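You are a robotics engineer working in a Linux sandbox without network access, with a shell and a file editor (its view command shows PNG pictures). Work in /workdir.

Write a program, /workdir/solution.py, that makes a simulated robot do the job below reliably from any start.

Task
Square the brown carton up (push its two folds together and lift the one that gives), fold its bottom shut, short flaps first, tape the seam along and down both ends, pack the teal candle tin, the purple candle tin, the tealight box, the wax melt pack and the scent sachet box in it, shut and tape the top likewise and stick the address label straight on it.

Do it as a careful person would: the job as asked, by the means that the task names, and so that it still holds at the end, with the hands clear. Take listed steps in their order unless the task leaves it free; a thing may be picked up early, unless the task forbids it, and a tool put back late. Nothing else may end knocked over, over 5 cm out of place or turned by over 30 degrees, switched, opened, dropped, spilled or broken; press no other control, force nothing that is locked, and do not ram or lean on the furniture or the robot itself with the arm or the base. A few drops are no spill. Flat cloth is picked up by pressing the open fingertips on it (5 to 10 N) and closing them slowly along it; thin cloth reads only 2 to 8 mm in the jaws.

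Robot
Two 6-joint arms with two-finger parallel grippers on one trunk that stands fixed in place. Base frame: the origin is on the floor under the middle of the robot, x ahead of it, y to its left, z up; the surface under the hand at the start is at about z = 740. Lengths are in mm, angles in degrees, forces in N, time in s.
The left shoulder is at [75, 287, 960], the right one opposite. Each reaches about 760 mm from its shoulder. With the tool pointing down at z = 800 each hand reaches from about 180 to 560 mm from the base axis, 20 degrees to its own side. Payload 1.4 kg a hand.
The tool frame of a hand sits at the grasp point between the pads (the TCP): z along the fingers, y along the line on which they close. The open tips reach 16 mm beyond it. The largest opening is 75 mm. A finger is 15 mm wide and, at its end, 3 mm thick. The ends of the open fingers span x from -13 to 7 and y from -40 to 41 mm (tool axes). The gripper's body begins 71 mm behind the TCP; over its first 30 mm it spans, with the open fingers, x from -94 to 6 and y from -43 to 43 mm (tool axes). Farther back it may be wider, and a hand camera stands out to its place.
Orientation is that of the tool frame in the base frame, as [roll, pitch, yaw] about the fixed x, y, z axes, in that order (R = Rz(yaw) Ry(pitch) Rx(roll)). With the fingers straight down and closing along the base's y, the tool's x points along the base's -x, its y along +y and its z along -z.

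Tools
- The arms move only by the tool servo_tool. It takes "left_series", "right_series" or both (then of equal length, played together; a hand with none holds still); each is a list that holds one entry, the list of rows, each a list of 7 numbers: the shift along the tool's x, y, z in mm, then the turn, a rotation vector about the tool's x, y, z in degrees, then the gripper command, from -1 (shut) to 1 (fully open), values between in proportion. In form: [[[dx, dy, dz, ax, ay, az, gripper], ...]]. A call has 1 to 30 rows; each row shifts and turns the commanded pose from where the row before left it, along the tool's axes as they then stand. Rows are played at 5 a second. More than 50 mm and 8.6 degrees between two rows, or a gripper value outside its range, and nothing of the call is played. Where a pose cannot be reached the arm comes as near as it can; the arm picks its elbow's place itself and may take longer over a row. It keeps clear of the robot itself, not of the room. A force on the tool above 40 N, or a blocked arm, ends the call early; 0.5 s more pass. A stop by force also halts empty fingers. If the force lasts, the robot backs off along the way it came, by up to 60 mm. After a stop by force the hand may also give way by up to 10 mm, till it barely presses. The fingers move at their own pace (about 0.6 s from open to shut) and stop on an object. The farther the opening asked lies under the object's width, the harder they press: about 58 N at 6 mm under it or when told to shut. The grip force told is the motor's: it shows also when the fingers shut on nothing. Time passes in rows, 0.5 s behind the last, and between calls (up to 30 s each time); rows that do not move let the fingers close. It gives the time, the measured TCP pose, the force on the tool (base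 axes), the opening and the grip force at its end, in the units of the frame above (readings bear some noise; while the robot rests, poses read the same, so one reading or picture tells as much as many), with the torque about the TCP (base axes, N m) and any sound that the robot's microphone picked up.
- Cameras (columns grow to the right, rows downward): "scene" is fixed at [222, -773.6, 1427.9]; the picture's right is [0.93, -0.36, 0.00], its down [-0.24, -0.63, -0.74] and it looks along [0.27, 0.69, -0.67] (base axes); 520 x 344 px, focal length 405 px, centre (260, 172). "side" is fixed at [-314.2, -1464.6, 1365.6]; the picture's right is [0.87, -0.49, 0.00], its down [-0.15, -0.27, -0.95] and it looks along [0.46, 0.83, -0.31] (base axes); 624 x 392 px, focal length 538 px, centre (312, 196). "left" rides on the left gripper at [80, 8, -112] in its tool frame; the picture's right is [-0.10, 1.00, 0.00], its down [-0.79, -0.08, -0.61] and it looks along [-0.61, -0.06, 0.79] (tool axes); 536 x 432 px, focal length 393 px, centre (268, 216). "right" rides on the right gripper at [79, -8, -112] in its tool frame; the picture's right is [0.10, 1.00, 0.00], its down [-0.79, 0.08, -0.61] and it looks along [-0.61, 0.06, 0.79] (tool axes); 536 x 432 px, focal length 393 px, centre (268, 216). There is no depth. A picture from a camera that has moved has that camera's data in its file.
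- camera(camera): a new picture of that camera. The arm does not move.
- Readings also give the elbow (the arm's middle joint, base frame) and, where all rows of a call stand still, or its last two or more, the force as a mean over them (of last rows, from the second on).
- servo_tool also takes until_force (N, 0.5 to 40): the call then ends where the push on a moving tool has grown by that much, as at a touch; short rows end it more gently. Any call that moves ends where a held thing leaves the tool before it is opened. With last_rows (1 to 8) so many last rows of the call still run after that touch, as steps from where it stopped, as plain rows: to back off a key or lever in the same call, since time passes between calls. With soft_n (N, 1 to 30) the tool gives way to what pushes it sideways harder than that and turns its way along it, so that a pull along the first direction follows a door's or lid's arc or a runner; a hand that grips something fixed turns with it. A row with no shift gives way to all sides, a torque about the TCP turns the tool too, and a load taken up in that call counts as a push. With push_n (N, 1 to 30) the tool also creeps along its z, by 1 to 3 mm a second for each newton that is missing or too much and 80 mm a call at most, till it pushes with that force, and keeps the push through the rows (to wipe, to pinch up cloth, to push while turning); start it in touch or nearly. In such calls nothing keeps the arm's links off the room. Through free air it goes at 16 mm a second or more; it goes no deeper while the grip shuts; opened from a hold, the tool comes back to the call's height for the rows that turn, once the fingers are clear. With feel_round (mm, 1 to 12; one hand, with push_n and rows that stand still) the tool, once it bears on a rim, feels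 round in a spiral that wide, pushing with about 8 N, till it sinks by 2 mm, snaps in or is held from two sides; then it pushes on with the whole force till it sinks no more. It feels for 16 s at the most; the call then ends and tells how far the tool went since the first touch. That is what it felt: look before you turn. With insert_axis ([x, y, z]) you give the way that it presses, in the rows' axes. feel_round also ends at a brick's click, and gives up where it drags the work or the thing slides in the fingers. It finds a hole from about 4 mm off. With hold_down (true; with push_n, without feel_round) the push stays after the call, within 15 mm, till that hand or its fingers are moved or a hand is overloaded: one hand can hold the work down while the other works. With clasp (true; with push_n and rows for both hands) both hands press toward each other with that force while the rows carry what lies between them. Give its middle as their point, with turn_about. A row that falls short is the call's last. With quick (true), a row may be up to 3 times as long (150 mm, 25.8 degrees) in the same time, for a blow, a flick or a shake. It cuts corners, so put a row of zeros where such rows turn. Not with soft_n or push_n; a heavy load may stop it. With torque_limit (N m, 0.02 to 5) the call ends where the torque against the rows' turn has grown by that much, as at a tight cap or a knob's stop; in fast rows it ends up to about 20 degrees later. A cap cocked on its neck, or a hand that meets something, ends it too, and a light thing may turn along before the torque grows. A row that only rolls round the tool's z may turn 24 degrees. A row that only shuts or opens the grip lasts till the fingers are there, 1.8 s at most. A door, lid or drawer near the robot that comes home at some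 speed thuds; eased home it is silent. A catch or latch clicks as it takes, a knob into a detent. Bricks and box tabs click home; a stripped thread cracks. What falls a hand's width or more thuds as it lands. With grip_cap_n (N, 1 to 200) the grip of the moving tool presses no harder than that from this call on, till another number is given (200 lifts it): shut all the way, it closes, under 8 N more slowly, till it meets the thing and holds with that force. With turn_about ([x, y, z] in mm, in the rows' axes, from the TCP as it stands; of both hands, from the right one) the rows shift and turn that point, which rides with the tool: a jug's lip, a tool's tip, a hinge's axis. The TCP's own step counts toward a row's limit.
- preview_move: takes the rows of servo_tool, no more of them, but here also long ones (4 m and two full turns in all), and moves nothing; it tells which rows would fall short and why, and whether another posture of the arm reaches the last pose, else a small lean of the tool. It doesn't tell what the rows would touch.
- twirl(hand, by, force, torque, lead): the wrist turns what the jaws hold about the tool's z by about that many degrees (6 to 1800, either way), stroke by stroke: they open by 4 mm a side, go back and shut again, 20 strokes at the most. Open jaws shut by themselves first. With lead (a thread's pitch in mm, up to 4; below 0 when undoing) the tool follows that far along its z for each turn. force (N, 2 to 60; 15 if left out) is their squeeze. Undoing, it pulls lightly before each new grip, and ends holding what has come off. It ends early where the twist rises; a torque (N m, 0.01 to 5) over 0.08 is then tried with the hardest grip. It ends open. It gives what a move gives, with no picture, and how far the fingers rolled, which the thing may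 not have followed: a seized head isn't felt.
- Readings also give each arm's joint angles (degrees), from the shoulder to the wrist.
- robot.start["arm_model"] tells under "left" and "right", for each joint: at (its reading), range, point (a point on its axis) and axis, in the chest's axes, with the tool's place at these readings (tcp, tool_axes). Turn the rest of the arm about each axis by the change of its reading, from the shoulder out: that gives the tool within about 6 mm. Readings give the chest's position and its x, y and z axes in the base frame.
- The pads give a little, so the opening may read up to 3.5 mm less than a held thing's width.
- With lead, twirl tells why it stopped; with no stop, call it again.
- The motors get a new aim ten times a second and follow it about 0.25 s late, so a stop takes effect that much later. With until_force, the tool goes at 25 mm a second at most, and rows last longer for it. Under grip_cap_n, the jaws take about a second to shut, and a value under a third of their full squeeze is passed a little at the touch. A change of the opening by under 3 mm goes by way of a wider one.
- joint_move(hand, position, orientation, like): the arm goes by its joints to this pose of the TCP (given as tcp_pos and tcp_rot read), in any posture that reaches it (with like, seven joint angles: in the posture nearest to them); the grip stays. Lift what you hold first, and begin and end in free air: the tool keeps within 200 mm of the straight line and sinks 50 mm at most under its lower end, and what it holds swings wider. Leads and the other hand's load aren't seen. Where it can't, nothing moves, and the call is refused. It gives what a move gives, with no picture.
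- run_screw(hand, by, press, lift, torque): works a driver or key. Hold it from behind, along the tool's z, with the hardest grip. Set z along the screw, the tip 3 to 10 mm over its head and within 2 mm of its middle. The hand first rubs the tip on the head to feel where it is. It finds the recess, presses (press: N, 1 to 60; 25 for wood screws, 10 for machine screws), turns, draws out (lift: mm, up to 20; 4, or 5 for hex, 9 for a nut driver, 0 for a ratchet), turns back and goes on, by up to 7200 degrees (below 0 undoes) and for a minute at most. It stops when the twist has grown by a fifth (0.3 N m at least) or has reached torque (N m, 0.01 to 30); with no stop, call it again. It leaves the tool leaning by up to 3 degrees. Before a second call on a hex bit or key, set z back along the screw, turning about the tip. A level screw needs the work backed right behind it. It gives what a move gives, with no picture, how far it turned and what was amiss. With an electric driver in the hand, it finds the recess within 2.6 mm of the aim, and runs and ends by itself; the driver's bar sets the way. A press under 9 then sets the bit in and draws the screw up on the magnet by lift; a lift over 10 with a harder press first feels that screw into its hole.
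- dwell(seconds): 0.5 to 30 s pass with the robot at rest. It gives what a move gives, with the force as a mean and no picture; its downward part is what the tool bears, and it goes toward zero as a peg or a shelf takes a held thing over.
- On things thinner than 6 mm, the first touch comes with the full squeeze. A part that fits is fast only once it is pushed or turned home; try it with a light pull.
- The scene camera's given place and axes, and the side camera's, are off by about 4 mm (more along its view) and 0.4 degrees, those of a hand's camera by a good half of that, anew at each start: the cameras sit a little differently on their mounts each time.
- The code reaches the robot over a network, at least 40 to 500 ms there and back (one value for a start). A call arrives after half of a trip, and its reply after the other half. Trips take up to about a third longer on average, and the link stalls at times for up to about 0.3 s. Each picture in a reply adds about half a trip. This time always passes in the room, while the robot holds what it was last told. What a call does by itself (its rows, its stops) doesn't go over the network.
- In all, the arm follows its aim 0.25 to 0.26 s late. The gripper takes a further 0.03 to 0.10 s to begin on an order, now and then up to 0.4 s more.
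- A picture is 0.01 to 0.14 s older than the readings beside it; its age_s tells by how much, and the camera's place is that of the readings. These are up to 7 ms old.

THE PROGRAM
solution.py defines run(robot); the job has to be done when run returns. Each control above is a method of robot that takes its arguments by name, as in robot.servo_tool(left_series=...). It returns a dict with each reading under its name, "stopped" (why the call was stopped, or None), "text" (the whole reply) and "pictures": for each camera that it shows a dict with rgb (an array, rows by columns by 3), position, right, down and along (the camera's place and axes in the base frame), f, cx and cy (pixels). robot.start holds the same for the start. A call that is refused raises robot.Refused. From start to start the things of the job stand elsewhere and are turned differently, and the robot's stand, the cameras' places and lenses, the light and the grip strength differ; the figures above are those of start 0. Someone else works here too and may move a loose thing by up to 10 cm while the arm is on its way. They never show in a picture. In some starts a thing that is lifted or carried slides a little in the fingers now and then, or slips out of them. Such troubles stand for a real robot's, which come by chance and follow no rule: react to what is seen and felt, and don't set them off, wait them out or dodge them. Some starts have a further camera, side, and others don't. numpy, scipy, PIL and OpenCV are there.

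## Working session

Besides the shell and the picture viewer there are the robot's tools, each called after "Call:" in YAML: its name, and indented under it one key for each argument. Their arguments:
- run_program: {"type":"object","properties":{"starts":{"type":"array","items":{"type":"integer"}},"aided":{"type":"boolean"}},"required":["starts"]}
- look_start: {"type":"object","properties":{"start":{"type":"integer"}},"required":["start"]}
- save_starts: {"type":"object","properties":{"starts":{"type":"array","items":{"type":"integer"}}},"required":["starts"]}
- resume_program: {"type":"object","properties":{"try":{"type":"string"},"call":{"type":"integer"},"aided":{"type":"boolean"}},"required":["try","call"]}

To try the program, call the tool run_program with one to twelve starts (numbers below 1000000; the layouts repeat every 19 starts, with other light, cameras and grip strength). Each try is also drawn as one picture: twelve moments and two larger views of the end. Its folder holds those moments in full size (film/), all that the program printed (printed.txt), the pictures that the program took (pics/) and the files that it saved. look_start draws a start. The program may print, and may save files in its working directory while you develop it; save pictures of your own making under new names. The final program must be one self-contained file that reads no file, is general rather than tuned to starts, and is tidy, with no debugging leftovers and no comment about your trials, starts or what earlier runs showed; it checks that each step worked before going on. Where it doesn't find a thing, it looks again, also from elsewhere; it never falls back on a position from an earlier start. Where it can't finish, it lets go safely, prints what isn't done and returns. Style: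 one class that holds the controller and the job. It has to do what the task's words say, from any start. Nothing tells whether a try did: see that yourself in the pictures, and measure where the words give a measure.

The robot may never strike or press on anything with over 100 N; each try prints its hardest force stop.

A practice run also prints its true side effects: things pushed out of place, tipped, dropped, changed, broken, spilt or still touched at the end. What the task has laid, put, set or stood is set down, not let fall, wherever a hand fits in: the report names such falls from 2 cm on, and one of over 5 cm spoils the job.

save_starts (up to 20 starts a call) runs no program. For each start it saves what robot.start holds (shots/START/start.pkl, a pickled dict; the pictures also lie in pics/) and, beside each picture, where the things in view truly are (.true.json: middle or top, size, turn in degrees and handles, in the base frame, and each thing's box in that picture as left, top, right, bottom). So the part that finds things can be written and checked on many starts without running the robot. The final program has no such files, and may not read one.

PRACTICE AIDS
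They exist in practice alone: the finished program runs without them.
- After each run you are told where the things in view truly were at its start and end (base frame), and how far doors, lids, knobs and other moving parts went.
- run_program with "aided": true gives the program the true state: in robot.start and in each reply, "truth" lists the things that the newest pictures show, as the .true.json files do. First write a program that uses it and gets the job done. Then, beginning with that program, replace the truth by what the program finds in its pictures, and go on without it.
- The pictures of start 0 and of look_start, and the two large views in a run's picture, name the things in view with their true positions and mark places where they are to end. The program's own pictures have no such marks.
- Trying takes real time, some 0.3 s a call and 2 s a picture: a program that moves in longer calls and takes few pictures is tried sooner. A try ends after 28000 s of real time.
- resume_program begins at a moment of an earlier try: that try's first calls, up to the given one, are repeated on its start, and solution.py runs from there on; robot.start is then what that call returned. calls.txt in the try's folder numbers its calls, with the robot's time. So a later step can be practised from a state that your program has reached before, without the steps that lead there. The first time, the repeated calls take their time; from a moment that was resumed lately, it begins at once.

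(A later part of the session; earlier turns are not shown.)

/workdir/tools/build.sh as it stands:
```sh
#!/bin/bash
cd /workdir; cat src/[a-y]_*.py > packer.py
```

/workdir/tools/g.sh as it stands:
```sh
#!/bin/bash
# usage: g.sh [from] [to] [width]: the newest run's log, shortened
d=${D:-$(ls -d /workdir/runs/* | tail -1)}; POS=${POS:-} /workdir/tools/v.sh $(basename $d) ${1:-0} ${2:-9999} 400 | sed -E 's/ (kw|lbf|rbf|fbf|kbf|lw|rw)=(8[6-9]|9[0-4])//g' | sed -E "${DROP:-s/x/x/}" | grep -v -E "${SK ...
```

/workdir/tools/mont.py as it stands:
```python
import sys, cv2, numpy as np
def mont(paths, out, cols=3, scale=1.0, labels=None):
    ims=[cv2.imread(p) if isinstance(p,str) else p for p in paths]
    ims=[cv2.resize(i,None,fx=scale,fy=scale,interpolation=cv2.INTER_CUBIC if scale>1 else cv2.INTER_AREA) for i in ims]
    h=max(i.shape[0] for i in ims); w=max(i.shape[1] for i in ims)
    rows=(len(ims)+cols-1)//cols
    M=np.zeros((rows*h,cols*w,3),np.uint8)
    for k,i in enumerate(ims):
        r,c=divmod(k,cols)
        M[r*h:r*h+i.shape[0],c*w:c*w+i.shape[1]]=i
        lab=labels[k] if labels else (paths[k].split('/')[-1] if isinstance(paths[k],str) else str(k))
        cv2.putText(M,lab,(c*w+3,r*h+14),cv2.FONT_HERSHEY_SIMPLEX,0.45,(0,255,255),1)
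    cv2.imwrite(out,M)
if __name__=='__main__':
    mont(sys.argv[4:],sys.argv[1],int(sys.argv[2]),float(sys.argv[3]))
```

```bash
cd /workdir; cat aid.py; cat tools/r.sh tools/full.py tools/f.sh tools/s.sh tools/p.sh; tools/r.sh 'sys.path.insert(0,"/workdir/tools"); from sq import prep,scan
stop,fold,along,n=prep(p); p.cam("scene")
scan(p,stop,fold,along,[(-2,0,0,0,2),(1.5,0,0,0,2),(3,0,0,0,2),(0,0,0,0,8),(0,-15,0,0,8),(0,0,12,0,8),(1.5,-15,12,0,8),(3,0,0,0,8),(4.5,0,0,0,8)])'
```

```text
"development wrapper: truth, logging, saved state"
import sys,os,builtins,pickle,traceback,time
sys.path.insert(0,'/workdir')
from packer import *
import packer,dev
from dev import f0,f1,ypr
np.set_printoptions(precision=1,suppress=True,linewidth=170)
print=dev.print
def draw(v,sets,colour=(0,255,0)):
    im=v.rgb[:,:,::-1].copy(); im[v.clear==0]//=2
    for parts in sets:
        for part in parts:
            if ((part-v.camera[0])@v.camera[1])[:,2].min()>10: cv2.polylines(im,[cv2.convexHull(np.int32(np.round(project(v,part)*16)))],True,colour,1,cv2.LINE_AA,4)
    return im[::-1,::-1].copy() if v.name in HANDS else im
def near(r):
    H=[]
    for h in HANDS:
        pose=(vec(*r[h+'_tcp_pos']),Rotation.from_euler('xyz',r[h+'_tcp_rot'],degrees=True).as_matrix()); H.append(hull(h,inverse(h,pose),r[h+'_grip_width']))
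    (a,ra),(b,rb)=H; D=np.linalg.norm(a[:,None]-b,axis=-1)-ra[:,None]-rb; i,j=np.unravel_index(D.argmin(),D.shape)
    open('/workdir/view/meets.txt','a').write(repr([r[h+k] for h in HANDS for k in('_tcp_pos','_tcp_rot','_grip_width')])+'\n')
    return f'gap {D.min():.0f} balls {i-len(a)},{j-len(b)}'
class Aid(Packer):
    def __init__(s,robot):
        s.T={}; s.calls=0; s.views=[]; s.seen=[]
        class R:
            start=robot.start; Refused=robot.Refused
            def __getattr__(_,k):
                def f(**kw):
                    r=getattr(robot,k)(**kw); s.calls+=1; s.keep(r)
                    if k=='camera': s.pic=r['pictures'][kw['camera']]
                    if r.get('stopped'): print('  STOP',s.calls,r['stopped'])
                    for kk,v in r.items():
                        if 'out of reach' in kk: print('  !!',s.calls,kk[:5],v[:90],near(r) if 'other arm' in v else '')
                        if 'heard' in kk and 'rip' not in v: print('  sound',s.calls,v)
                    return r
                return f
        super().__init__(R()); s.keep(robot.start)
    def keep(s,r):
        if r.get('truth'):
            s.seen=r['truth']
            for t in r['truth']:
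                n=t['name']
                if n=='candle tin':
                    d=[(np.linalg.norm(np.subtract(s.T[k]['centre'],t['centre']))+abs(wrap(s.T[k]['yaw']-t['yaw']))*.2 if k in s.T else 45,k) for k in('tin0','tin1')]; n=min(d)[1]
                s.T[n]=t
    def cam(s,c):
        try: return s.robot.camera(camera=c)
        except s.robot.Refused: pass
    def look(s,c):
        v=super().look(c); v.rgb=s.pic['rgb']; v.call=s.calls; s.views.append(v); return v
    def dump(s,tag):
        "pickles the views taken since the last dump"
        for v in s.views: v.patches={}
        pickle.dump((s.views,s.fields()),open(f'{tag}.views','wb')); s.views=[]
    def fields(s): return {k:v for k,v in s.__dict__.items() if k not in('robot','views','pic')}
    def save(s,tag):
        pickle.dump(s.fields(),open(f'{tag}.state','wb')); print('#####',tag,'call',s.calls,'t',s.state['time_s'])
    def load(s,path): s.__dict__.update(pickle.load(open('/workdir/runs/'+path+'.state','rb')))
    def tr(s):
        o=[]
        W={t['name'].split()[2]:t for t in s.seen if t['name'].endswith(' wall')}
        if VERB[0] and W and not any(t['name']=='brown carton' for t in s.seen):
            n,t=list(W.items())[0]; o.append(f"{n}{f0(t['centre'])}a{np.degrees(np.arcsin(abs(t['axis'][2]))):.0f}")
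        for t in s.seen:
            n=t['name']
            if n=='brown carton': o.append(f"C{f0(t['centre'])}y{t['yaw']:.0f}t{t['tilt']}")
            elif GOODSLOG[0] and n in('candle tin',TEALIGHTS,WAX,SACHET) and CARTON in s.places and np.linalg.norm(t['centre'][:2]-s.places[CARTON][:2])<130:
                C=s.T.get('brown carton inside'); pl=vec(*C['top'][:2],C['yaw']) if C else s.places[CARTON]
                o.append(n[0]+f0((vec(*t['centre'])-within(pl,0,0,0))@rz(pl[2]))+f"y{wrap(t['yaw']-pl[2],180):.0f}t{t.get('tilt')}")
            elif n=='address label' and LABELLOG[0] and t['centre'][2]>820: o.append(f"A{f0(t['centre'])}y{t['yaw']:.0f}t{t.get('tilt')}")
            elif n=='red tape gun' and t['centre'][2]>775: o.append(f"G{f0(t['centre'])}t{t['tilt']}")
            elif 'moves' in t and 'carton' in n and abs(t['now'])>3: o.append(''.join(w[0] for w in n.replace('back','k').split()[2:])+f"={t['now']:.0f}")
        return ' '.join(sorted(o))
    def log(s,tag,*a):
        print(s.calls,tag,*a,*[h[0].upper()+f0(s.tip(h))+f0(s.force(h)) for h in HANDS if abs(s.tip(h)[1])<540 or s.tip(h)[0]>130],s.tr())
def main(f):
    def run(robot):
        try: f(robot)
        except Exception: print(traceback.format_exc(limit=-5)); builtins.print('EXC')
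    return run
def why(p,hand,path,solid,touched=(),width=None,other=None):
    q=inverse(hand,(np.array([x[0] for x in path]),np.array([x[1] for x in path]))); c,r=p.hull(hand,q,width)
    o=[f'{hand} slack {slack(q).min():.0f}@{slack(q).argmin()} q{q[slack(q).argmin()].round()}']
    names={id(b):n for n,B in p.blocks.items() for b in B}
    for nm,B,k0 in (('solid',solid,0),('touched',touched,len(r)-BEHIND)):
        if not len(B) or np.isnan(q).any(): continue
        D=np.array([[clearance(c[:,k:k+1],r[k:k+1],[b]) for k in range(k0,len(r))] for b in B]); i=np.unravel_index(D.argmin(),D.shape)
        o.append(f'{nm} {D.min():.0f} {names.get(id(B[i[0]]),i[0])} ball {i[1]+k0-len(r)} moment {i[2]}')
    q2=p.joints(OTHER[hand])[None] if other is None else inverse(OTHER[hand],(np.array([x[0] for x in other]),np.array([x[1] for x in other])))
    g=spacing((c,r),p.hull(OTHER[hand],q2,None if other is None else width)); o.append(f'gap {g.min():.0f}@{g.argmin()}')
    return '; '.join(o)
def _plan(s,make,ranges,solid,touched=(),width=None,*a,**k):
    t=time.process_time(); x,mark=Packer.plan(s,make,ranges,solid,touched,width,*a,**k); who=make.__qualname__.split('.')[1]
    if who=='opening' and not hasattr(s,'zone'): return x,mark
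    if who not in('peek','carrying') or mark<0.6: print(s.calls,'plan',who,f'{mark:.2f}',x.round(),f'{time.process_time()-t:.1f}s')
    if mark<0.4:
        paths=spelled(make,x)
        for h in paths: print('    why',why(s,h,paths[h],solid,touched,width,paths.get(OTHER[h])))
    return x,mark
Aid.plan=_plan
def _spot(s,name,views,*a):
    b=s.places.get(name); ok=Packer.spot(s,name,views,*a); c,parts=s.shapes[name]
    if ok:
        pl=s.places[name]; a,sh=match(views,c,placed(parts,pl))
        print(s.calls,'spot',name,f0(pl),'moved',None if b is None else f0(pl-b),f'{a:.2f} {sh:.2f}','err',s.err(name))
    else: print(s.calls,'spot',name,'FAILED')
    for v in views:
        if hasattr(v,'rgb'): cv2.imwrite(f'v{v.call:03d}_{v.name}.jpg',draw(v,[placed(parts,s.places[name])] if name in s.places else []))
    return ok
Aid.spot=_spot
def _err(s,name):
    pl=s.places[name]
    if 'tin' in name: T=[t for k,t in s.T.items() if k.startswith('tin')]; t=min(T,key=lambda t:np.linalg.norm(t['centre'][:2]-pl[:2])) if T else None
    else: t=s.T.get({CARTON:'brown carton',GUN:'red tape gun',LABEL:'address label'}.get(name,name))
    if t is None: return None
    c=vec(*t['centre']); y=t['yaw']+90*(name==LABEL)
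    if name==CARTON:
        if s.shapes[name][1][0][:,2].max()<20:
            if t not in s.seen: return '?'
            c=c+rz(y)@vec(78.5,-2,0)
        else:
            W={t['name'].split()[2]:t for t in s.seen if t['name'].endswith(' wall')}
            if 'left' in W and 'right' in W: a,b=(vec(*W[k]['centre']) for k in('left','right')); c=(a+b)/2; y=heading(b-a)
            elif 'back' in W and t in s.seen: c=(c+W['back']['centre'])/2
            else: return '?'
    return f0([*(pl[:2]-c[:2]),0 if 'tin' in name else wrap(pl[2]-y,180)])
Aid.err=_err
def resume(robot,path):
    r=robot.dwell(seconds=0.5); robot.start.update(r); p=Aid(robot); st=p.state; p.load(path); p.state=st; p.calls+=1; p.aim={h:true_pose(h,p.command[h],p.error[h]) for h in HANDS} if 'aim' not in pickle.load(open('/workdir/runs/'+path+'.state','rb')) else p.aim; return p
VERB=[0]; GOODSLOG=[0]; LABELLOG=[0]
def _play(s,paths,*a,**k):
    if VERB[0]==2 and len(paths)==2 and len(paths['left'])>3:
        for goals in zip(*paths.values()):
            r=_play(s,{h:[g] for h,g in zip(paths,goals)},*a,**k)
        return r
    r=Packer.play(s,paths,*a,**k)
    if VERB[0]: print('   ',s.calls,*[h[0].upper()+f0(s.tip(h))+'lag'+f1(s.lag(h))+f0(s.force(h)) for h in paths],s.tr())
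    return r
Aid.play=_play
STEPS='survey square upend shut tape upright teal purple tealight wax scent shut2 tape2 label gun'.split()
def auto(robot):
    "resumes from the newest saved state that has this time and pose; returns the packer and the next step"
    import glob
    for f in sorted(glob.glob('/workdir/runs/*/*.state'),reverse=True)[:3000]:
        try: st=pickle.load(open(f,'rb'))['state']
        except Exception: continue
        if abs(st['time_s']-robot.start['time_s'])<8 and all(np.linalg.norm(np.subtract(st[h+'_tcp_pos'],robot.start[h+'_tcp_pos']))<6 for h in HANDS):
            path=f[len('/workdir/runs/'):-6]; print('from',path); tag=path.split('/')[1]
            return resume(robot,path),STEPS.index(tag)+1 if tag in STEPS else tag
    raise Exception('no state')
def ends(p):
    for h in HANDS: p.park(h)
    p.look('scene')
    p.peek('left',p.on_carton(-107,0,-40),300,(0,45,0)); p.park('left')
    p.peek('right',p.on_carton(107,0,-40),300,(70,20,0)); p.park('right')
def _marked(name):
    def f(s,*a,**k):
        if hasattr(s,'pic'): pickle.dump(s.fields(),open(f'{name}@{s.calls}.state','wb'))
        loud=name in LOUD_IN and not VERB[0]
        if loud: VERB[0]=1
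        try: return getattr(super(Aid,s),name)(*a,**k)
        finally:
            if loud: VERB[0]=0
    return f
LOUD_IN=set()
for _n in 'square stand_up shove fold_long tape take_gun stow true_up turn_over drag carry take_label tape_up tape_down fold hold_flaps'.split(): setattr(Aid,_n,_marked(_n))
#!/bin/bash
# usage: r.sh 'python body using p, first'
cd /workdir; tools/build.sh
{ echo "import sys; sys.path.insert(0,'/workdir')
from aid import *
@main
def run(robot):
    p,first=auto(robot); GOODSLOG[0]=1"; echo "$1" | sed 's/^/    /'; } > solution.py
import sys; sys.path.insert(0,'/workdir')
from aid import *
@main
def run(robot):
    p=Aid(robot); GOODSLOG[0]=LABELLOG[0]=1; p.work_through()
#!/bin/bash
# usage: f.sh run_startS from to [width]: log lines without tracebacks, plans and quiet spots
D=/workdir/runs/$1 /workdir/tools/g.sh ${2:-0} ${3:-9999} ${4:-160} | grep -v -E '^ *(File|raise|self|step|~|\^|lambda|return|path|numbers|form|skew|try:|p=|\(|for |if )' | grep -v -E 'plan [a-z_]+ (1.00|0.[6-9])|spot .*moved \(-?[0-5] -?[0-5] -?[0-2]\) (0.[89]|1.0)' | sed 's/ kw=178//'
#!/bin/bash
# usage: s.sh run [n]: the steps that each start got through, and the last lines of its log
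for d in /workdir/runs/$1_*; do echo "== $(basename $d): $(grep '^#####' $d/log.txt | awk '{printf "%s@%s ",$2,$4}')"
grep -v -E '^ +[~^]+$|^$|^    [a-z]|^Traceback' $d/log.txt | sed -E 's/ [LR]\([^)]*\)\([^)]*\)//g; s/np.float64//g; s/^  File .*line ([0-9]+), in/  @/; s/the force on the tool changed.*/force/' | awk '/^  @/{printf "%s",$0; next}{print}' | tail -${2:-4} | cut -c1-${3:-190}; done
#!/bin/bash
# usage: p.sh run cols scale [n]: montage of the last n pictures of a run, hand pictures upright
cd /workdir; python3 - <<X
import cv2,sys,glob
sys.path.insert(0,'tools')
from mont import mont
f=sorted(glob.glob('runs/$1*/pics/*.png'))[-${4:-99}:]
a=[cv2.imread(k) if 'scene' in k or 'side' in k else cv2.imread(k)[::-1,::-1].copy() for k in f]
mont(a,'view/a.png',$2,$3)
X
```

Call:
resume_program:
  try: "092_start2"
  call: 113
  aided: true

```text
start 2: the program ran to its end; ended at 354 s after 139 calls; force stops 0; side effects: pk carton back is still touched; picture: runs/096_start2/film.png
truly, at the start (base frame, mm): candle tin middle [361.0, 0.0, 759.0], turned -98.0 degrees; brown carton inside top [278.0, -225.0, 818.0], turned -90.0 degrees; candle tin middle [392.0, 83.0, 759.0], turned 67.0 degrees; tealight box middle [497.0, -110.0, 758.0], turned -101.0 degrees; wax melt pack middle [379.0, 208.0, 752.0], turned -154.0 degrees; scent sachet box middle [230.0, 93.0, 751.0], turned 160.0 degrees; address label middle [466.0, 10.0, 815.0], turned -90.0 degrees; brown carton back wall middle [323.0, -375.0, 751.0], turned to 178.0 degrees (shut 90.0, open 0.0); brown carton back top flap middle [412.0, -375.0, 751.0], turned to 0.0 degrees (shut 90.0, open 0.0); brown carton right wall middle [323.0, -405.0, 744.0], turned to 2.0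 degrees (shut 90.0, open 0.0); brown carton left wall middle [323.0, -195.0, 748.0], turned to 2.0 degrees (shut 90.0, open 0.0); brown carton back bottom flap middle [234.0, -375.0, 751.0], turned to 0.0 degrees (shut 90.0, open 0.0); brown carton front top flap middle [412.0, -225.0, 742.0], turned to 0.0 degrees (shut 90.0, open 0.0); brown carton right top flap middle [408.0, -405.0, 744.0], turned to -0.0 degrees (shut 90.0, open 0.0); brown carton left top flap middle [408.0, -195.0, 748.0], turned to 0.0 degrees (shut 90.0, open 0.0); brown carton right bottom flap middle [238.0, -405.0, 744.0], turned to -0.0 degrees (shut 90.0, open 0.0)
truly, at the end (base frame, mm): candle tin middle [320.0, 86.0, 759.0], turned -129.0 degrees; brown carton inside top [306.0, -212.0, 820.0], turned -82.0 degrees; candle tin middle [392.0, 83.0, 759.0], turned 67.0 degrees; tealight box middle [270.0, -47.0, 758.0], turned -107.0 degrees; wax melt pack middle [379.0, 208.0, 752.0], turned -154.0 degrees; scent sachet box middle [230.0, 93.0, 751.0], turned 160.0 degrees; address label middle [466.0, 10.0, 815.0], turned -90.0 degrees; brown carton right wall middle [376.0, -382.0, 743.0], turned to 2.0 degrees (shut 90.0, open 0.0); brown carton left wall middle [345.0, -174.0, 750.0], turned to 2.0 degrees (shut 90.0, open 0.0); brown carton back wall middle [372.0, -352.0, 750.0], turned to 178.0 degrees (shut 90.0, open 0.0); brown carton right top flap middle [460.0, -370.0, 743.0], turned to 0.0 degrees (shut 90.0, open 0.0); brown carton right bottom flap middle [292.0, -395.0, 743.0], turned to 0.0 degrees (shut 90.0, open 0.0); brown carton left top flap middle [429.0, -162.0, 750.0], turned to 0.0 degrees (shut 90.0, open 0.0); brown carton left bottom flap middle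 [261.0, -187.0, 750.0], turned to 0.0 degrees (shut 90.0, open 0.0); brown carton back top flap middle [460.0, -339.0, 750.0], turned to 0.0 degrees (shut 90.0, open 0.0); brown carton back bottom flap middle [284.0, -365.0, 750.0], turned to 0.0 degrees (shut 90.0, open 0.0)
truly, parts that move: brown carton back wall turns from 90 (shut) to 0 (open) degrees: 178 at the start, 168.8 to 178 on the way, 178 at the end; brown carton back top flap turns from 90 (shut) to 0 (open) degrees: 0 at the start, 0 to 0 on the way, 0 at the end; brown carton right wall turns from 90 (shut) to 0 (open) degrees: 2 at the start, 2 to 11.2 on the way, 2 at the end; brown carton left wall turns from 90 (shut) to 0 (open) degrees: 2 at the start, 2 to 11.2 on the way, 2 at the end; brown carton back bottom flap turns from 90 (shut) to 0 (open) degrees: 0 at the start, 0 to 0 on the way, 0 at the end; brown carton front top flap turns from 90 (shut) to 0 (open) degrees: 0 at the start, 0 to 0.1 on the way, 0.1 at the end; brown carton right top flap turns from 90 (shut) to 0 (open) degrees: -0 at the start, -0 to -0 on the way, 0 at the end; brown carton left top flap turns from 90 (shut) to 0 (open) degrees: 0 at the start, 0 to 0 on the way, 0 at the end
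```

```bash
cd /workdir; cat runs/096_start2/log.txt | cut -c1-200; tools/p.sh 096 2 1.0 4
```

```text
from 092_start2/square@113
114 plan opening 0.76 [ 1. 22. -0.  6.] 2.1s
117 spot carton (365 -277 -86) moved (-4 3 1) 1.00 0.33 err ?
146 (-2, 0, 0, 0, 2) z (1.3 -2.4) 2.0/367 2.0/364 2.1/361 2.1/359 2.1/355 L (-8 -10 5) R (5 11 23)
157 (1.5, 0, 0, 0, 2) z (0.2 2.0) 2.0/367 5.4/364 L (-6 -7 2) R (3 6 29)
168 (3, 0, 0, 0, 2) z (-0.3 4.1) 2.0/367 4.8/363 L (-6 -6 2) R (3 8 31)
180 (0, 0, 0, 0, 8) z (-1.8 -0.2) 2.0/368 2.0/365 11.2/361 L (-6 -3 1) R (3 12 26)
192 (0, -15, 0, 0, 8) z (-2.8 0.2) 2.0/369 4.4/366 L (-4 -1 -0) R (-0 9 29)
205 (0, 0, 12, 0, 8) z (-2.4 6.9) 2.0/353 2.0/330 2.0/315 2.0/299 2.0/283 L (-2 -63 46) R (18 32 39)
220 (1.5, -15, 12, 0, 8) z (-2.7 5.2) 2.0/361 2.0/346 2.0/334 2.0/319 2.0/310 L (-9 -41 39) R (18 27 39)
234 (3, 0, 0, 0, 8) z (-2.0 6.5) 2.0/346 2.0/319 2.0/295 2.0/274 2.0/252 L (-2 -65 46) R (-9 58 67)
249 (4.5, 0, 0, 0, 8) z (-2.0 9.8) 2.0/344 2.0/319 2.0/295 2.0/270 2.0/249 L (-1 -65 47) R (-9 61 68)
```

```bash
cd /workdir; cat src/a_sight.py
```

```text
def prism(length, width, low, high, middle=(0, 0)):
    """The corners of an upright box."""
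    return np.array([[middle[0] + x * length / 2, middle[1] + y * width / 2, z]
                     for x in (-1, 1) for y in (-1, 1) for z in (low, high)])


def drum(radius, low, high, middle=(0, 0)):
    """Points round the two rims of an upright cylinder."""
    return np.array([[middle[0] + radius * cos(angle), middle[1] + radius * sin(angle), z]
                     for angle in range(0, 360, 15) for z in (low, high)])


def carton(across, top, long, skew):
    """The corners of the squared carton, with its ends skew and the long flaps, or far and near one, folded in."""
    flaps = [prism(2 * HALF_LONG, 0, top, top + FLAP * cos(angle), (0, side * (across / 2 - FLAP * sin(angle))))[1::4]
             for side, angle in zip((1, -1), np.broadcast_to(long, 2))]
    corners = np.vstack([prism(2 * HALF_LONG, across, 0, top), *flaps])
    return corners @ np.array([[1, 0, 0], [sin(skew), cos(skew), 0], [0, 0, 1]])


def placed(parts, place):
    """The parts of a thing that stands on the table at place: x, y and yaw."""
    return [part @ rz(place[2]).T + vec(place[0], place[1], TABLE) for part in parts]


def corrected(pose, error):
    """A pose turned and shifted in its own axes."""
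    return pose[0] + pose[1] @ error[3:], pose[1] @ Rotation.from_rotvec(error[:3], degrees=True).as_matrix()


def true_pose(hand, pose, error):
    """Where a tool truly is that reads this pose, given the errors of its six joints and of its mount."""
    joints = inverse(hand, pose)
    return corrected(forward(hand, joints + error[:6])[0], error[6:]) if slack(joints) > -90 else pose


def read_pose(hand, pose, error):
    """What a tool reads that truly has this pose."""
    joints = inverse(hand, corrected(pose, -error[6:]))
    return forward(hand, joints - error[:6])[0] if slack(joints) > -90 else pose


def true_camera(view, error):
    """The pose of a view's camera, given the error of its arm or of its mount."""
    if view.name not in HANDS:
        return corrected(view.stated, error)
    pos, rot = true_pose(view.name, view.tool, error)
    change = rot @ view.tool[1].T
    return pos + change @ (view.stated[0] - view.tool[0]), change @ view.stated[1]


def project(view, spots):
    """Where points show in a view, as columns and rows."""
    local = (spots - view.camera[0]) @ view.camera[1]
    return view.centre + view.focus * local[..., :2] / np.maximum(local[..., 2:], 10.0)


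def cast(view, pixels, height):
    """Where the rays of these pixels come to a height."""
    pos, rot = view.camera
    rays = np.concatenate([(pixels - view.centre) / view.focus, np.ones(pixels.shape[:-1] + (1,))], -1) @ rot.T
    return pos + rays * (height - pos[2]) / np.minimum(rays[..., 2:], -1e-3)


def sample(view, image, spots):
    """The values of an image at points of the room; nan where they are hidden or out of view."""
    columns, rows = np.moveaxis(np.round(project(view, spots)).astype(int), -1, 0)
    inside = (columns >= 0) & (columns < image.shape[1]) & (rows >= 0) & (rows < image.shape[0])
    columns, rows = columns * inside, rows * inside
    return np.where(inside & (view.clear[rows, columns] > 1), image[rows, columns], np.nan)


def brightening(views, lines, normals):
    """How much brighter the table is on one side of lines than on the other."""
    near, far = (np.array([sample(view, view.hsv[..., 2], lines + side * normals) for view in views])
                 for side in (1, -1))
    seen = np.isfinite(near + far)
    rise = np.where(seen, np.clip((near - far) / (near + far + 0.1), -0.12, 0.12), 0)
    return rise.sum((0, -1)) / (seen.sum((0, -1)) + 20)


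def coloured(view, colour):
    """The mask of the pixels that have one of the COLOURS."""
    (first, last), (pale, strong), (dark, bright) = COLOURS[colour]
    hue, saturation, value = np.moveaxis(view.hsv, -1, 0)
    return (((hue - first) % 360 <= last - first) & (saturation >= pale) & (saturation <= strong)
            & (value >= dark) & (value <= bright))


def contours_of(mask):
    return sorted(cv2.findContours(mask, cv2.RETR_EXTERNAL, cv2.CHAIN_APPROX_NONE)[0], key=len)[::-1]


def mend(mask):
    """Joins the pieces that a label and glare leave of a round thing."""
    pieces = [contour[:, 0] for contour in contours_of(mask)[:12] if len(contour) > 8]
    for piece in pieces:
        centre, radius = cv2.minEnclosingCircle(piece)
        near = [other for other in pieces if np.linalg.norm(other - centre, axis=1).min() < 1.2 * radius
                and len(other) > len(piece) / 8]
        cv2.fillConvexPoly(mask, cv2.convexHull(np.vstack(near + [piece])), 1)


def patches(view, colour):
    """A colour's mask without holes, and its patches' outlines but for the stretches that are hidden."""
    if colour not in view.patches:
        mask = np.uint8(coloured(view, colour) & (view.clear > 0))
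        mask = cv2.morphologyEx(mask, cv2.MORPH_OPEN, np.ones((2, 2)), anchor=(0, 0))
        mask = cv2.morphologyEx(np.roll(mask, (1, 1), (0, 1)), cv2.MORPH_CLOSE, np.ones((3, 3)))
        if colour in GLOSSY:
            mend(mask)
        contours = contours_of(mask)
        cv2.drawContours(mask, contours, -1, 1, cv2.FILLED)
        outlines = [spots[view.clear[spots[:, 1], spots[:, 0]] > 3] for spots in (c[:, 0] for c in contours)]
        view.patches[colour] = mask, [spots[::len(spots) // 150 + 1] for spots in outlines if len(spots) > 12]
    return view.patches[colour]


def outside(pixels, spots):
    """How far pixels lie outside the convex hull of points; below 0 within it."""
    corners = spots[cv2.convexHull(np.float32(spots), returnPoints=False)[:, 0]]
    edges = np.roll(corners, -1, 0) - corners
    normals = edges[:, ::-1] * (1, -1) / (np.linalg.norm(edges, axis=1)[:, None] + 1e-9)
    return (pixels @ normals.T - (corners * normals).sum(1)).max(1)


def misfit(view, pixels, parts):
    """How far the pixels of a patch's rim lie from the outline of a thing made of convex parts."""
    return np.min([outside(pixels, project(view, part)) for part in parts], 0) + 1.0


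def magnification(view, parts):
    """Pixels to the mm."""
    return view.focus / max((parts[0].mean(0) - view.camera[0]) @ view.camera[1][:, 2], 60.0)


def rim(view, colour, parts, gate):
    """The pixels of a colour's outlines that lie within gate mm of a thing's outline."""
    pixels = np.vstack(patches(view, colour)[1] + [np.zeros((0, 2))])
    return pixels[np.abs(misfit(view, pixels, parts)) < gate * magnification(view, parts) + 1.5]


def refine(residuals, numbers, expected, spread, rounds):
    """The numbers that make the residuals (pixels) small but for strays, and keep near what is expected."""
    numbers = np.array(numbers, float)
    for _ in range(rounds):
        errors = residuals(numbers)
        slopes = np.array([residuals(numbers + step) - errors for step in 0.02 * np.eye(len(numbers))]) / 0.02
        weights = 1 / (1 + (errors / (1 + 2 * np.median(np.abs(errors)) if len(errors) else 1)) ** 2)
        pull = 1 / np.broadcast_to(spread, len(numbers)) ** 2
        step = np.linalg.solve(slopes * weights @ slopes.T + np.diag(pull),
                               slopes * weights @ errors + pull * (numbers - expected))
        numbers -= step
        if np.abs(step).max() < 0.1:
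            break
    return numbers


def fit(views, colour, shape, guess, gates=(30, 10, 4)):
    """The numbers, near a guess, for which shape gives the parts that match a colour's outlines."""
    numbers = guess
    for gate in gates:
        rims = [(view, rim(view, colour, shape(numbers), gate)) for view in views]

        def residuals(trial):
            parts = shape(trial)
            return np.concatenate([misfit(view, pixels, parts) for view, pixels in rims])

        numbers = refine(residuals, numbers, guess, 6.0, 5)
    return numbers


def match(views, colour, parts):
    """How well a thing agrees with a colour along its outline (1 at best), and the share of that which is seen."""
    inner, outer, share = [], [], 0.0
    for view in views:
        size = magnification(view, parts)
        outlines = [project(view, part) for part in parts]
        ring = []
        for spots in outlines:
            corners = spots[cv2.convexHull(np.float32(spots), returnPoints=False)[:, 0]]
            closed = np.vstack([corners, corners[:1]])
            run = np.concatenate([[0], np.cumsum(np.linalg.norm(np.diff(closed, axis=0), axis=1))])
            stops = np.linspace(0, run[-1], 61)
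            ring.append(np.stack([np.interp(stops, run, closed[:, k]) for k in (0, 1)], -1))
        middles = np.vstack([(spots[1:] + spots[:-1]) / 2 for spots in ring])
        steps = np.vstack([np.diff(spots, axis=0) for spots in ring])
        normals = steps[:, ::-1] * (1, -1) / (np.linalg.norm(steps, axis=1)[:, None] + 1e-9) * (1.5 + 3 * size)
        bare = np.min([outside(middles + normals, spots) for spots in outlines], 0) > 0
        columns, rows = np.round(np.stack([middles - normals, middles + normals])[:, bare]).astype(int).transpose(2, 0, 1)
        height, width = view.clear.shape
        columns, rows = np.clip(columns, 0, width - 1), np.clip(rows, 0, height - 1)
        seen = (view.clear[rows, columns] > 1).all(0)
        within, without = patches(view, colour)[0][rows, columns][:, seen]
        inner += list(within)
        outer += list(without)
        share += seen.mean()
    return (np.mean(np.array(inner) > np.array(outer)) if inner else 0.0), share


def cover(view, colour, parts):
    """The share of a thing's inside that shows its colour; what is hidden counts half."""
    mask = patches(view, colour)[0]
    return np.mean([np.nan_to_num(sample(view, mask, (part + part.mean(0)) / 2), nan=0.5).mean() for part in parts])


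def midst(pixels):
    return (pixels.min(0) + pixels.max(0)) / 2


def search(view, colour, parts):
    """The places at which a thing matches a patch of its colour in a view, each with a mark for the match."""
    found = []
    for pixels in patches(view, colour)[1][:6]:
        guesses = []
        for part in parts:
            middle = part.mean(0)
            spots = cast(view, pixels, TABLE + middle[2])
            centre = cast(view, midst(pixels), TABLE + middle[2])
            span = np.ptp(spots, axis=0).max() / np.ptp(part, axis=0).max()
            if 0.3 < span < 3.5 and 120 < centre[0] < 900 and -850 < centre[1] < 560:
                shifts = (-45, 0, 45) if np.ptp(part[:, 0]) > 200 else [0]
                for yaw in range(-180, 180, 10) if len(parts) > 1 else range(-90, 90, 15) if len(part) < 24 else [0]:
                    place = vec(*(centre - rz(yaw) @ middle)[:2], yaw)
                    place += centre - cast(view, midst(project(view, placed([part], place)[0])), centre[2])
                    guesses += [place + (x, y, 0) for x in shifts for y in shifts]

        def cost(place):
            there = placed(parts, place)
            errors = np.abs(misfit(view, pixels, there)) / magnification(view, there)
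            return np.minimum(errors, 30).mean() - 30 * cover(view, colour, there)

        if guesses:
            place = fit([view], colour, lambda place: placed(parts, place), min(guesses, key=cost), (30, 12, 5))
            agreed, share = match([view], colour, placed(parts, place))
            if agreed > 0.6 and share > 0.3:
                found.append((place, (agreed - 0.6) / 0.4 * share))
    return found


def consensus(views, colour, parts, behind):
    """The (view, place) finds of a thing that agree with each other, the most telling one first.

    What lies at a greater x than behind is no part of the job.
    """
    found = [(view, *find) for view in views for find in search(view, colour, parts) if find[0][0] < behind]
    if not found:
        return []
    spots = np.array([place[:2] for _, place, _ in found])
    marks = vec(*[mark for *_, mark in found]) ** 2
    gaps = np.linalg.norm(spots[:, None] - spots, axis=-1)
    best = found[(marks * (1 + 3 * np.exp(-(gaps / 45) ** 2) @ marks)).argmax()][1]
    period = 360 if len(parts) > 1 else 180 if len(parts[0]) < 24 else 1
    agreeing = {}
    for view, place, mark in sorted(found, key=lambda find: (find[1] is not best, -find[2])):
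        if np.linalg.norm((place - best)[:2]) < 60 and abs(wrap(place[2] - best[2], period)) < 15:
            agreeing.setdefault(id(view), (view, place))
    return list(agreeing.values())


# Each thing's colour and its convex parts
TEAL, PURPLE, TEALIGHTS, WAX, SACHET = ('teal candle tin', 'purple candle tin', 'tealight box', 'wax melt pack',
                                        'scent sachet box')
CARTON, GUN, LABEL = 'carton', 'tape gun', 'label'
GOODS = (TEAL, PURPLE, TEALIGHTS, WAX, SACHET)
SHAPES = {TEAL: ('teal', [drum(26, 0, 38)]), PURPLE: ('purple', [drum(26, 0, 38)]),
          TEALIGHTS: ('yellow', [prism(82, 42, 0, 36)]), WAX: ('pink', [prism(90, 46, 0, 24)]),
          SACHET: ('green', [prism(60, 40, 0, 22)]), CARTON: ('brown', [prism(362, 250, 0, 9)]),
          GUN: ('red', [drum(37, 50, 52, (35, 8)), prism(131, 21, 12, 41, (-91, -18))]),
          LABEL: ('white', [prism(102, 62, 74, 75)])}
# The goods, when they lie on another side
TIPPED = {**dict.fromkeys((TEAL, PURPLE), [[drum(26, -19, 19)[np.arange(48) % 6 < 2] @ rx(90) + 26 * UP]]),
          TEALIGHTS: [[prism(82, 36, 0, 42)], [prism(42, 36, 0, 82)]], WAX: [[prism(90, 24, 0, 46)]],
          SACHET: [[prism(60, 22, 0, 40)], [prism(40, 22, 0, 60)]]}
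# The room that things take up, where that is more than their colour shows
BULK = {GUN: [prism(116, 116, 0, 58, (35, 8)), prism(131, 24, 0, 42, (-91, -18)), prism(110, 70, 0, 54, (112, -32))],
        LABEL: [prism(122, 120, 0, 75, (35, 0)), prism(100, 60, 72, 77)]}
LOOKOUTS = [('left', (330, 300)), ('left', (560, 300)), ('left', (700, 120)), ('right', (640, -80)),
            ('right', (330, -30)), ('right', (560, -620)), ('right', (350, -620)), ('right', (450, -300))]
# The goods' slots: along and across the carton, over the table, how far the hand leans there, and how far it slides
# them along at last. The tins go so far to the left that the right short flap can swing down past them.
SLOTS = {TEAL: (-32, 32, 8, 16, 0), PURPLE: (27, 32, 8, 16, -19), TEALIGHTS: (-46, -33, 8, -6, 0),
         WAX: (45, -30, 8, -8, 0), SACHET: (-13, 28, 45, 6, 0)}


def packing_grip(name):
    """The pitch and the offset of the grip with which the hand gets one of the goods into its slot."""
    return -15, abs(SLOTS[name][0]) - 22
```

```bash
cd /workdir; POS='s/x/x/' tools/f.sh 091_start6 200 420 170 | head -70; grep -h "plan take_gun" runs/091_start*/log.txt
```

```text
201 inspect (153, 177, 0) [ 394.8 -156.5 -54.9 2.7] [0.9 0.9 0.9 0.9 0.4 0.4] C(331 -190 866)y-56t90
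##### upend call 201 t 374.9
201 plan folding 0.44 [ 6. -55. 34. 0. 30. 33. 6. 33. 27.] 5.5s
222 held 5 L(344 -92 876)(2 -2 5) R(436 -230 870)(-2 4 8) C(340 -199 866)y-55t90 lbf=161 rbf=150
224 let go L(307 -38 1012)(1 -3 2) R(467 -275 1012)(-3 1 -2) C(341 -199 866)y-55t90 lbf=98
227 spot carton (398 -157 -53) moved (6 -4 3) 0.88 0.83 err (-5 -3 1)
243 held 3 L(402 -127 924)(-2 1 5) R(321 -186 937)(-2 -0 -2) C(341 -200 867)y-53t90 ktf=5 lbf=98
245 let go L(474 -72 1017)(-1 1 -0) R(295 -206 1018)(-1 1 -2) C(339 -202 866)y-53t90 kbf=53 lbf=98
267 held 13 L(454 -102 911)(2 -1 0) R(380 -158 929)(-1 1 18) C(323 -221 866)y-48t90 fbf=30 kbf=47 lbf=98
269 let go L(479 -85 1017)(-0 -0 -0) R(300 -218 1017)(-1 1 -2) C(321 -221 866)y-48t90 fbf=20 kbf=47 lbf=98
##### shut call 269 t 507.4
 STOP 275 stopped in row 1 (right hand): the force on the tool passed its limit at 40 N (the readings are from after the stop); the commanded pose is now the measured one
275 gun 27.0 R(426 -522 768)(-2 -0 27) C(321 -221 866)y-48t90 fbf=20
 STOP 277 stopped in row 6 (right hand): the held thing left the tool; the commanded pose is now the measured one
281 spot tape gun (452 -548 11) moved (-21 -34 16) 0.97 1.00 err (2 -1 2)
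288 gun 22.1 R(409 -570 761)(-2 0 10) C(321 -221 866)y-48t90 fbf=20
296 spot tape gun (412 -584 30) moved (12 16 -4) 1.00 0.57 err (1 4 0)
298 spot carton (376 -174 -50) moved (-21 -13 3) 0.83 1.00 err ?
306 met (-2.9 3.8) L(302 -94 836)(-1 2 0) R(450 -260 838)(4 -3 -1) C(324 -225 866)y-48t90 lbf=98
307 shoved 6.4 L(340 -68 840)(-3 2 0) R(462 -251 843)(3 -3 0) C(344 -197 876)y-56t93 lbf=98
308 released L(314 -30 895)(-2 0 -1) R(487 -287 900)(2 -1 -1) C(340 -201 866)y-55t90 fbf=20 kbf=47 lbf=98
320 seam -19.0 2.9 0.056 0.016 L(366 -114 918)(-1 0 20) C(374 -174 866)y-62t90 fbf=30 kbf=53 lbf=98
320 down L(366 -114 918)(-1 0 20) C(374 -174 866)y-62t90 fbf=30 kbf=53 lbf=98
325 gun 21.8 L(366 -114 918)(-1 -0 18) R(383 -622 754)(-1 1 1) C(374 -174 866)y-62t90 fbf=30 kbf=53 lbf=98
 STOP 327 stopped in row 10 (right hand): the held thing left the tool; the commanded pose is now the measured one
333 spot tape gun (462 -568 39) moved (55 21 9) 0.98 1.09 err (-0 3 2)
339 gun 21.8 R(437 -606 759)(-4 1 10) C(367 28 866)y-162t90
 STOP 341 stopped in row 8 (right hand): the held thing left the tool; the commanded pose is now the measured one
346 spot tape gun (501 -619 39) moved (40 -52 0) 0.94 1.17 err (2 -0 2)
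346 plan take_gun -4.77 [-48. -0. 24.] 0.0s
 why right slack -99@0 q[-44. nan nan nan 66. -82.]; gap nan@0
packer.Failed: there is no room for the hands at the tape gun
235 plan take_gun 1.00 [-42.   0.   5.] 0.0s
238 plan take_gun 1.00 [-47.   0.  16.] 0.1s
275 plan take_gun 1.00 [-42. 180. -15.] 0.1s
238 plan take_gun 1.00 [-70.  -0.  48.] 0.0s
280 plan take_gun 1.00 [-42. 180. -15.] 0.1s
269 plan take_gun 1.00 [-42.   0.   5.] 0.1s
281 plan take_gun 1.00 [-42.   0.   5.] 0.1s
320 plan take_gun 1.00 [-42. 180. -15.] 0.1s
333 plan take_gun 1.00 [-43.   0.  11.] 0.1s
346 plan take_gun -4.77 [-48.  -0.  24.] 0.0s
284 plan take_gun 1.00 [-42.   0.   5.] 0.1s
323 plan take_gun 1.00 [-42. 180. -15.] 0.1s
```

```bash
cd /workdir; cat src/d_goods.py
```

```text
    # The goods

    def free_spot(self, hand, name, near):
        """The point nearest to another at which a hand can put a thing down outside the carton's zone, or None."""
        radius = self.radius(name)
        spots = points(*np.meshgrid(np.arange(self.front + radius + 5, self.behind, 10),
                                    np.arange(-600, self.left_edge - radius - 5, 10)), TABLE + 15).reshape(-1, 3)
        reach = np.linalg.norm(spots[:, :2] - (60, 300 * SIDE[hand]), axis=1)
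        room = clearance(spots[:, None], radius, self.obstacles(name, 'table'))
        able = (reach > 230) & (reach < 570) & (room > 8) & (self.zone.query(spots[:, :2])[0] > radius + 10)
        cost = np.linalg.norm(spots[:, :2] - near, axis=1) + 6 * np.maximum(30 - room, 0) + 3 * np.maximum(reach - 480, 0)
        return spots[able][cost[able].argmin(), :2] if able.any() else None

    def radius(self, name):
        return np.linalg.norm(self.shapes[name][1][0][:, :2], axis=1).max()

    def size(self, name):
        return np.ptp(self.shapes[name][1][0], axis=0)

    def gripping(self, name, base, rot, pitch, offset):
        """The pose of a hand that holds one of the goods, which stands on this point and is turned like this."""
        tips = base + np.asarray(offset)[..., None] * rot[..., 0] + max(self.size(name)[2] - 24, 8) * rot[..., 2]
        return at_tip(tips, rot @ tool(0, pitch))

    def outline(self, name, *grip):
        """Balls at the corners of a held thing, in tool axes."""
        pos, rot = self.gripping(name, 0, np.eye(3), *grip)
        corners = self.shapes[name][1][0]
        corners = corners[::1 if len(corners) == 8 else 3]
        return np.column_stack([(corners - pos) @ rot, np.full(len(corners), 3)])

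    def carrying(self, hand, name, goal=(), grip=None):
        """The maker of the paths, and its ranges, for taking one of the goods and putting it down at a goal.

        The goal has x, y and, if that matters, a yaw. The grip, if given, is a pitch and an offset.
        """
        length, width, _ = self.size(name)

        def make(pitch, offset, *yaws):
            poses = []
            for place, yaw in zip((self.places[name], goal), yaws):
                if length > width + 1 and len(place) > 2:
                    yaw = yaw - wrap(yaw - place[2], 180)
                pos, rot = self.gripping(name, points(*place[:2], TABLE + vec(70, 0)), rz(yaw), pitch, offset)
                poses.append((pos, np.broadcast_to(rot, pos.shape + (3,))))
            return {hand: tuple(np.concatenate(parts, 1) for parts in zip(*poses))}

        play = max((length - width) / 2, 0.1)
        ranges = [(value - 0.1, value, value + 0.1) for value in grip] if grip else [(-45, 5, 60), (-play, 0, play)]
        towards = [heading(vec(*place[:2]) - (60, 300 * SIDE[hand])) for place in (self.places[name], goal) if len(place)]
        return make, ranges + [(toward - 150, toward, toward + 150) for toward in towards]

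    def ease(self, hand, name, *purpose):
        """The mark for carrying one of the goods."""
        return self.plan(*self.carrying(hand, name, *purpose), self.obstacles('table', name),
                         self.blocks['table'], min(self.size(name)[1] + 24, OPEN))[1]

    def take(self, hand, name, *purpose):
        """Takes one of the goods and lifts it. Returns the path that was planned for carrying it."""
        width = self.size(name)[1]
        make, ranges = self.carrying(hand, name, *purpose)
        numbers = self.approach(name, make, ranges, lambda: self.obstacles('table', name),
                                lambda: self.blocks['table'], min(width + 24, OPEN), [hand])
        path = spelled(make, numbers)[hand]
        self.settle(hand, shifted(path[1], 50 * UP))
        if self.move(hand, path[1], step=20, until_force=15):
            raise Slipped
        self.set_grip(hand, 0, rest=4, grip_cap_n=30)
        self.log('took', name, self.width(hand))
        if abs(self.width(hand) - width) > 7:
            raise Slipped
        self.held[hand] = self.outline(name, *numbers[:2])
        del self.blocks[name]
        self.move(hand, path[0], step=25)
        return path

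    def put(self, hand, name, pose):
        """Lowers one of the goods till it stands, and opens the fingers a little."""
        if not self.move(hand, shifted(pose, 3 * UP), step=20, until_force=10):
            self.feel({hand: -3 * UP}, 6, 1.5)
        self.log('put', name, self.lag(hand))
        self.held[hand] = None
        self.set_grip(hand, self.size(name)[1] + 9)

    def lose(self, hand, name):
        """Takes note that one of the goods is not, or no longer, in a hand, and lifts the hand off it."""
        if self.held[hand] is not None:
            self.note(name, vec(*self.tip(hand)[:2], self.places[name][2]))
        self.held[hand] = None
        self.set_grip(hand, min(max(self.size(name)[1], self.width(hand)) + 14, OPEN))
        if self.tip(hand)[2] < TABLE + 60:
            self.shift(hand, 70 * UP, step=25)

    def retrace(self, hand, name):
        """Finds one of the goods again. One that has fallen may lie on another of its sides."""
        if not self.spot(name, [self.look(hand)], 0.8):
            target = vec(*self.places[name][:2], TABLE)
            views = [self.peek(hand, target, 350, stance) for stance in ((0, 35, 0), (50, 10, 20))]
            self.park(hand)
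            self.settle_shape(name, views + [self.look('scene')])
            if not self.spot(name, views):
                self.seek(name)

    def settle_shape(self, name, views):
        """Takes note of the side on which views show one of the goods to lie."""
        colour, parts = SHAPES[name]
        finds = []
        for bias, parts in zip((0.12, 0, 0), [parts] + TIPPED[name]):
            for _, place in consensus(views, colour, parts, self.behind)[:1]:
                place = fit(views, colour, lambda place: placed(parts, place), place, (18, 8, 4))
                finds.append((match(views, colour, placed(parts, place))[0] + bias, parts, place))
        self.log('sides', [(round(find[0], 2), np.ptp(find[1][0], axis=0).round()) for find in finds])
        if finds:
            _, parts, place = max(finds, key=lambda find: find[0])
            self.shapes[name] = colour, parts
            self.note(name, place)

    def carry(self, hand, name, goal):
        """Takes one of the goods to a goal on the table."""
        try:
            _, grasp, _, down = self.take(hand, name, goal)
            self.settle_over(hand, down, 50)
            self.put(hand, name, down)
            self.note(name, vec(*goal[:2], self.places[name][2] + heading(down[1][:, 1]) - heading(grasp[1][:, 1])))
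        except Slipped:
            pass
        self.lose(hand, name)
        self.retrace(hand, name)

    def settle_over(self, hand, pose, height):
        """Takes a hand through free air to exactly this high over a pose."""
        self.travel(hand, (pose[0] + height * UP, pose[1]), step=30)
        self.settle(hand, (pose[0] + height * UP, pose[1]))

    def set_aside(self, name, near):
        """Takes one of the goods to a free spot near a point, with the hand that has more room for it."""
        choices = []
        for hand in HANDS:
            goal = self.free_spot(hand, name, near)
            if goal is not None:
                choices.append((min(self.ease(hand, name, goal), 0.5) - np.linalg.norm(goal - near) / 1000, hand, goal))
        if not choices:
            raise Failed(f'there is no free spot for the {name}')
        _, hand, goal = max(choices, key=lambda choice: choice[0])
        self.carry(hand, name, goal)
        self.park(hand)

    def clear_zone(self):
        """Takes the goods out of the zone in which the carton is made up."""
        for _ in range(10):
            gaps = {name: self.zone.query(self.places[name][:2])[0] - self.radius(name) for name in GOODS}
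            name = min(gaps, key=gaps.get)
            if gaps[name] > 2:
                return
            self.set_aside(name, self.places[name][:2])
        raise Failed('the table could not be cleared for the carton')

    def stage(self, name, grip):
        """Puts one of the goods where the right hand can take it in the grip that packs."""
        def make(x, y, yaw):
            return {'right': self.gripping(name, points(x, y, TABLE + vec(70, 0)), rz(yaw), *grip)}

        nearest = max(self.front + 45, 250)
        self.held['right'] = self.outline(name, *grip)
        goal, _ = self.plan(make, [(nearest, nearest + 10, 470), (-40, 50, 170), (-70, 140, 175)],
                            self.obstacles('table', name), self.blocks['table'], OPEN)
        self.held['right'] = None
        hand = max(HANDS, key=lambda hand: self.ease(hand, name, goal))
        self.carry(hand, name, goal)
        if hand == 'left':
            self.park(hand)

    def stowing(self, name):
        """The right hand's way down into the carton with one of the goods.

        The hand fits in only near the middle of the carton's length. It leans so that the fingers keep off the wall.
        """
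        along, across, height, roll, slide = SLOTS[name]
        lifts = vec(200 - height, 150 - height, 95, 50, 20, 0)
        shares = np.interp(lifts, (50, lifts[0]), (0, 1))
        rots = rz(self.places[CARTON][2]) @ rx(roll + shares * (12 - roll)) @ rz(180 * (along > 0))
        bases = within(self.places[CARTON], along + slide * (lifts == 0), across + shares * (18 - across),
                       height + lifts + self.size(name)[1] / 2 * sin(abs(roll)))
        return list(zip(*self.gripping(name, bases, rots, *packing_grip(name))))

    def stow(self, name):
        """Takes one of the goods and sets it down in its slot in the carton."""
        self.take('right', name, (), packing_grip(name))
        self.spot(CARTON, [self.look('scene')])
        self.settle_over('right', self.stowing(name)[0], 10)
        before = self.places[CARTON]
        self.spot(CARTON, [self.look('scene'), self.look('right')])
        if np.abs(self.places[CARTON] - before).max() < 20:
            self.note(CARTON, before)
        path = self.stowing(name)
        self.settle('right', path[0])
        try:
            self.move('right', *path[1:5], step=20)
            self.log('low', self.lag('right'))
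            self.put('right', name, path[-1])
        except Slipped:
            self.held['right'] = None
        self.move('right', *[pose for pose in path[::-1] if pose[0][2] > self.pose('right')[0][2] - 15], step=20)

    def packed(self, name):
        """Tells whether one of the goods shows in the carton, from where the right hand is or from above."""
        spots = self.on_carton(*np.meshgrid(np.arange(-100, 101, 4), np.arange(-72, 73, 4)), 30 - self.top)
        for look in (lambda: self.look('right'), lambda: self.peek('right', self.on_carton(0, 0, -70), 380, (30, -20, 0))):
            view = look()
            shown = 16 * np.nansum(sample(view, coloured(view, self.shapes[name][0]), spots))
            self.log('shown', name, shown)
            if shown > 500:
                return True
        return False

    def pack(self, name):
        """Gets one of the goods into the carton, by way of a better spot if the hand cannot take it where it is."""
        for _ in range(8):
            if self.ease('right', name, (), packing_grip(name)) < 0.5:
                self.stage(name, packing_grip(name))
                continue
            try:
                self.stow(name)
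            except Slipped:
                self.lose('right', name)
            if self.packed(name):
                self.blocks.pop(name, None)
                return
            self.retrace('right', name)
        raise Failed(f'the {name} could not be packed')
```

```bash
cd /workdir; tools/r.sh 'p.gun_home=None
import aid
def fl(ends,radii,folded):
    VERB[0]=int(ends[1]>0); Packer.fold_long(p,ends,radii,folded)
p.fold_long=fl
p.shut_bottom()'
```

```text
(no output)
```

Call:
resume_program:
  try: "091_start6"
  call: 201
  aided: true

```text
start 6: the program ran to its end; ended at 394 s after 4 calls; force stops 0; side effects: none; picture: runs/097_start6/film.png
truly, at the start (base frame, mm): brown carton middle [358.0, -112.0, 742.0], turned -81.0 degrees; candle tin middle [275.0, 85.0, 759.0], turned -64.0 degrees; brown carton inside top [314.0, -119.0, 818.0], turned -81.0 degrees; candle tin middle [393.0, 316.0, 759.0], turned 105.0 degrees; tealight box middle [418.0, 120.0, 758.0], turned -86.0 degrees; wax melt pack middle [321.0, 178.0, 752.0], turned 166.0 degrees; scent sachet box middle [493.0, 245.0, 751.0], turned 130.0 degrees; address label middle [575.0, 28.0, 815.0], turned -72.0 degrees; brown carton left wall middle [354.0, -82.0, 748.0], turned to 2.0 degrees (shut 90.0, open 0.0); brown carton left bottom flap middle [270.0, -95.0, 748.0], turned to 0.0 degrees (shut 90.0, open 0.0); brown carton front bottom flap middle [270.0, -125.0, 742.0], turned to 0.0 degrees (shut 90.0, open 0.0); brown carton left top flap middle [438.0, -70.0, 748.0], turned to 0.0 degrees (shut 90.0, open 0.0); brown carton front top flap middle [446.0, -99.0, 742.0], turned to 0.0 degrees (shut 90.0, open 0.0); brown carton back wall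 middle [380.0, -260.0, 751.0], turned to 178.0 degrees (shut 90.0, open 0.0); brown carton back bottom flap middle [293.0, -274.0, 751.0], turned to 0.0 degrees (shut 90.0, open 0.0); brown carton right wall middle [385.0, -290.0, 744.0], turned to 2.0 degrees (shut 90.0, open 0.0)
truly, at the end (base frame, mm): brown carton middle [331.0, -190.0, 866.0], turned -56.0 degrees; candle tin middle [275.0, 85.0, 759.0], turned -64.0 degrees; brown carton inside top [395.0, -147.0, 911.0], turned -56.0 degrees; candle tin middle [393.0, 316.0, 759.0], turned 105.0 degrees; tealight box middle [437.0, 170.0, 758.0], turned -19.0 degrees; wax melt pack middle [321.0, 178.0, 752.0], turned 166.0 degrees; scent sachet box middle [493.0, 245.0, 751.0], turned 130.0 degrees; address label middle [575.0, 28.0, 815.0], turned -72.0 degrees; brown carton left bottom flap middle [337.0, -62.0, 951.0], turned to -0.0 degrees (shut 90.0, open 0.0); brown carton right bottom flap middle [457.0, -239.0, 951.0], turned to 0.0 degrees (shut 90.0, open 0.0); brown carton left wall middle [337.0, -62.0, 866.0], turned to 86.6 degrees (shut 90.0, open 0.0); brown carton right wall middle [457.0, -239.0, 866.0], turned to 86.6 degrees (shut 90.0, open 0.0); brown carton front bottom flap middle [331.0, -190.0, 955.0], turned to 0.1 degrees (shut 90.0, open 0.0); brown carton back bottom flap middle [464.0, -111.0, 955.0], turned to -1.4 degrees (shut 90.0, open 0.0); brown carton back wall middle [463.0, -111.0, 866.0], turned to 93.4 degrees (shut 90.0, open 0.0); brown carton left top flap middle [337.0, -62.0, 782.0], turned to 0.0 degrees (shut 90.0, open 0.0)
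truly, parts that move: brown carton left wall turns from 90 (shut) to 0 (open) degrees: 2 at the start, 2 to 135 on the way, 86.6 at the end; brown carton left bottom flap turns from 90 (shut) to 0 (open) degrees: 0 at the start, 0 to 0 on the way, -0 at the end; brown carton front bottom flap turns from 90 (shut) to 0 (open) degrees: 0 at the start, 0 to 0.1 on the way, 0.1 at the end; brown carton left top flap turns from 90 (shut) to 0 (open) degrees: 0 at the start, 0 to 0 on the way, 0 at the end; brown carton front top flap turns from 90 (shut) to 0 (open) degrees: 0 at the start, 0 to 1.3 on the way, 1.3 at the end; brown carton back wall turns from 90 (shut) to 0 (open) degrees: 178 at the start, 45 to 178 on the way, 93.4 at the end; brown carton back bottom flap turns from 90 (shut) to 0 (open) degrees: 0 at the start, -13.8 to 0 on the way, -1.4 at the end; brown carton right wall turns from 90 (shut) to 0 (open) degrees: 2 at the start, 2 to 135 on the way, 86.6 at the end
EXC
```

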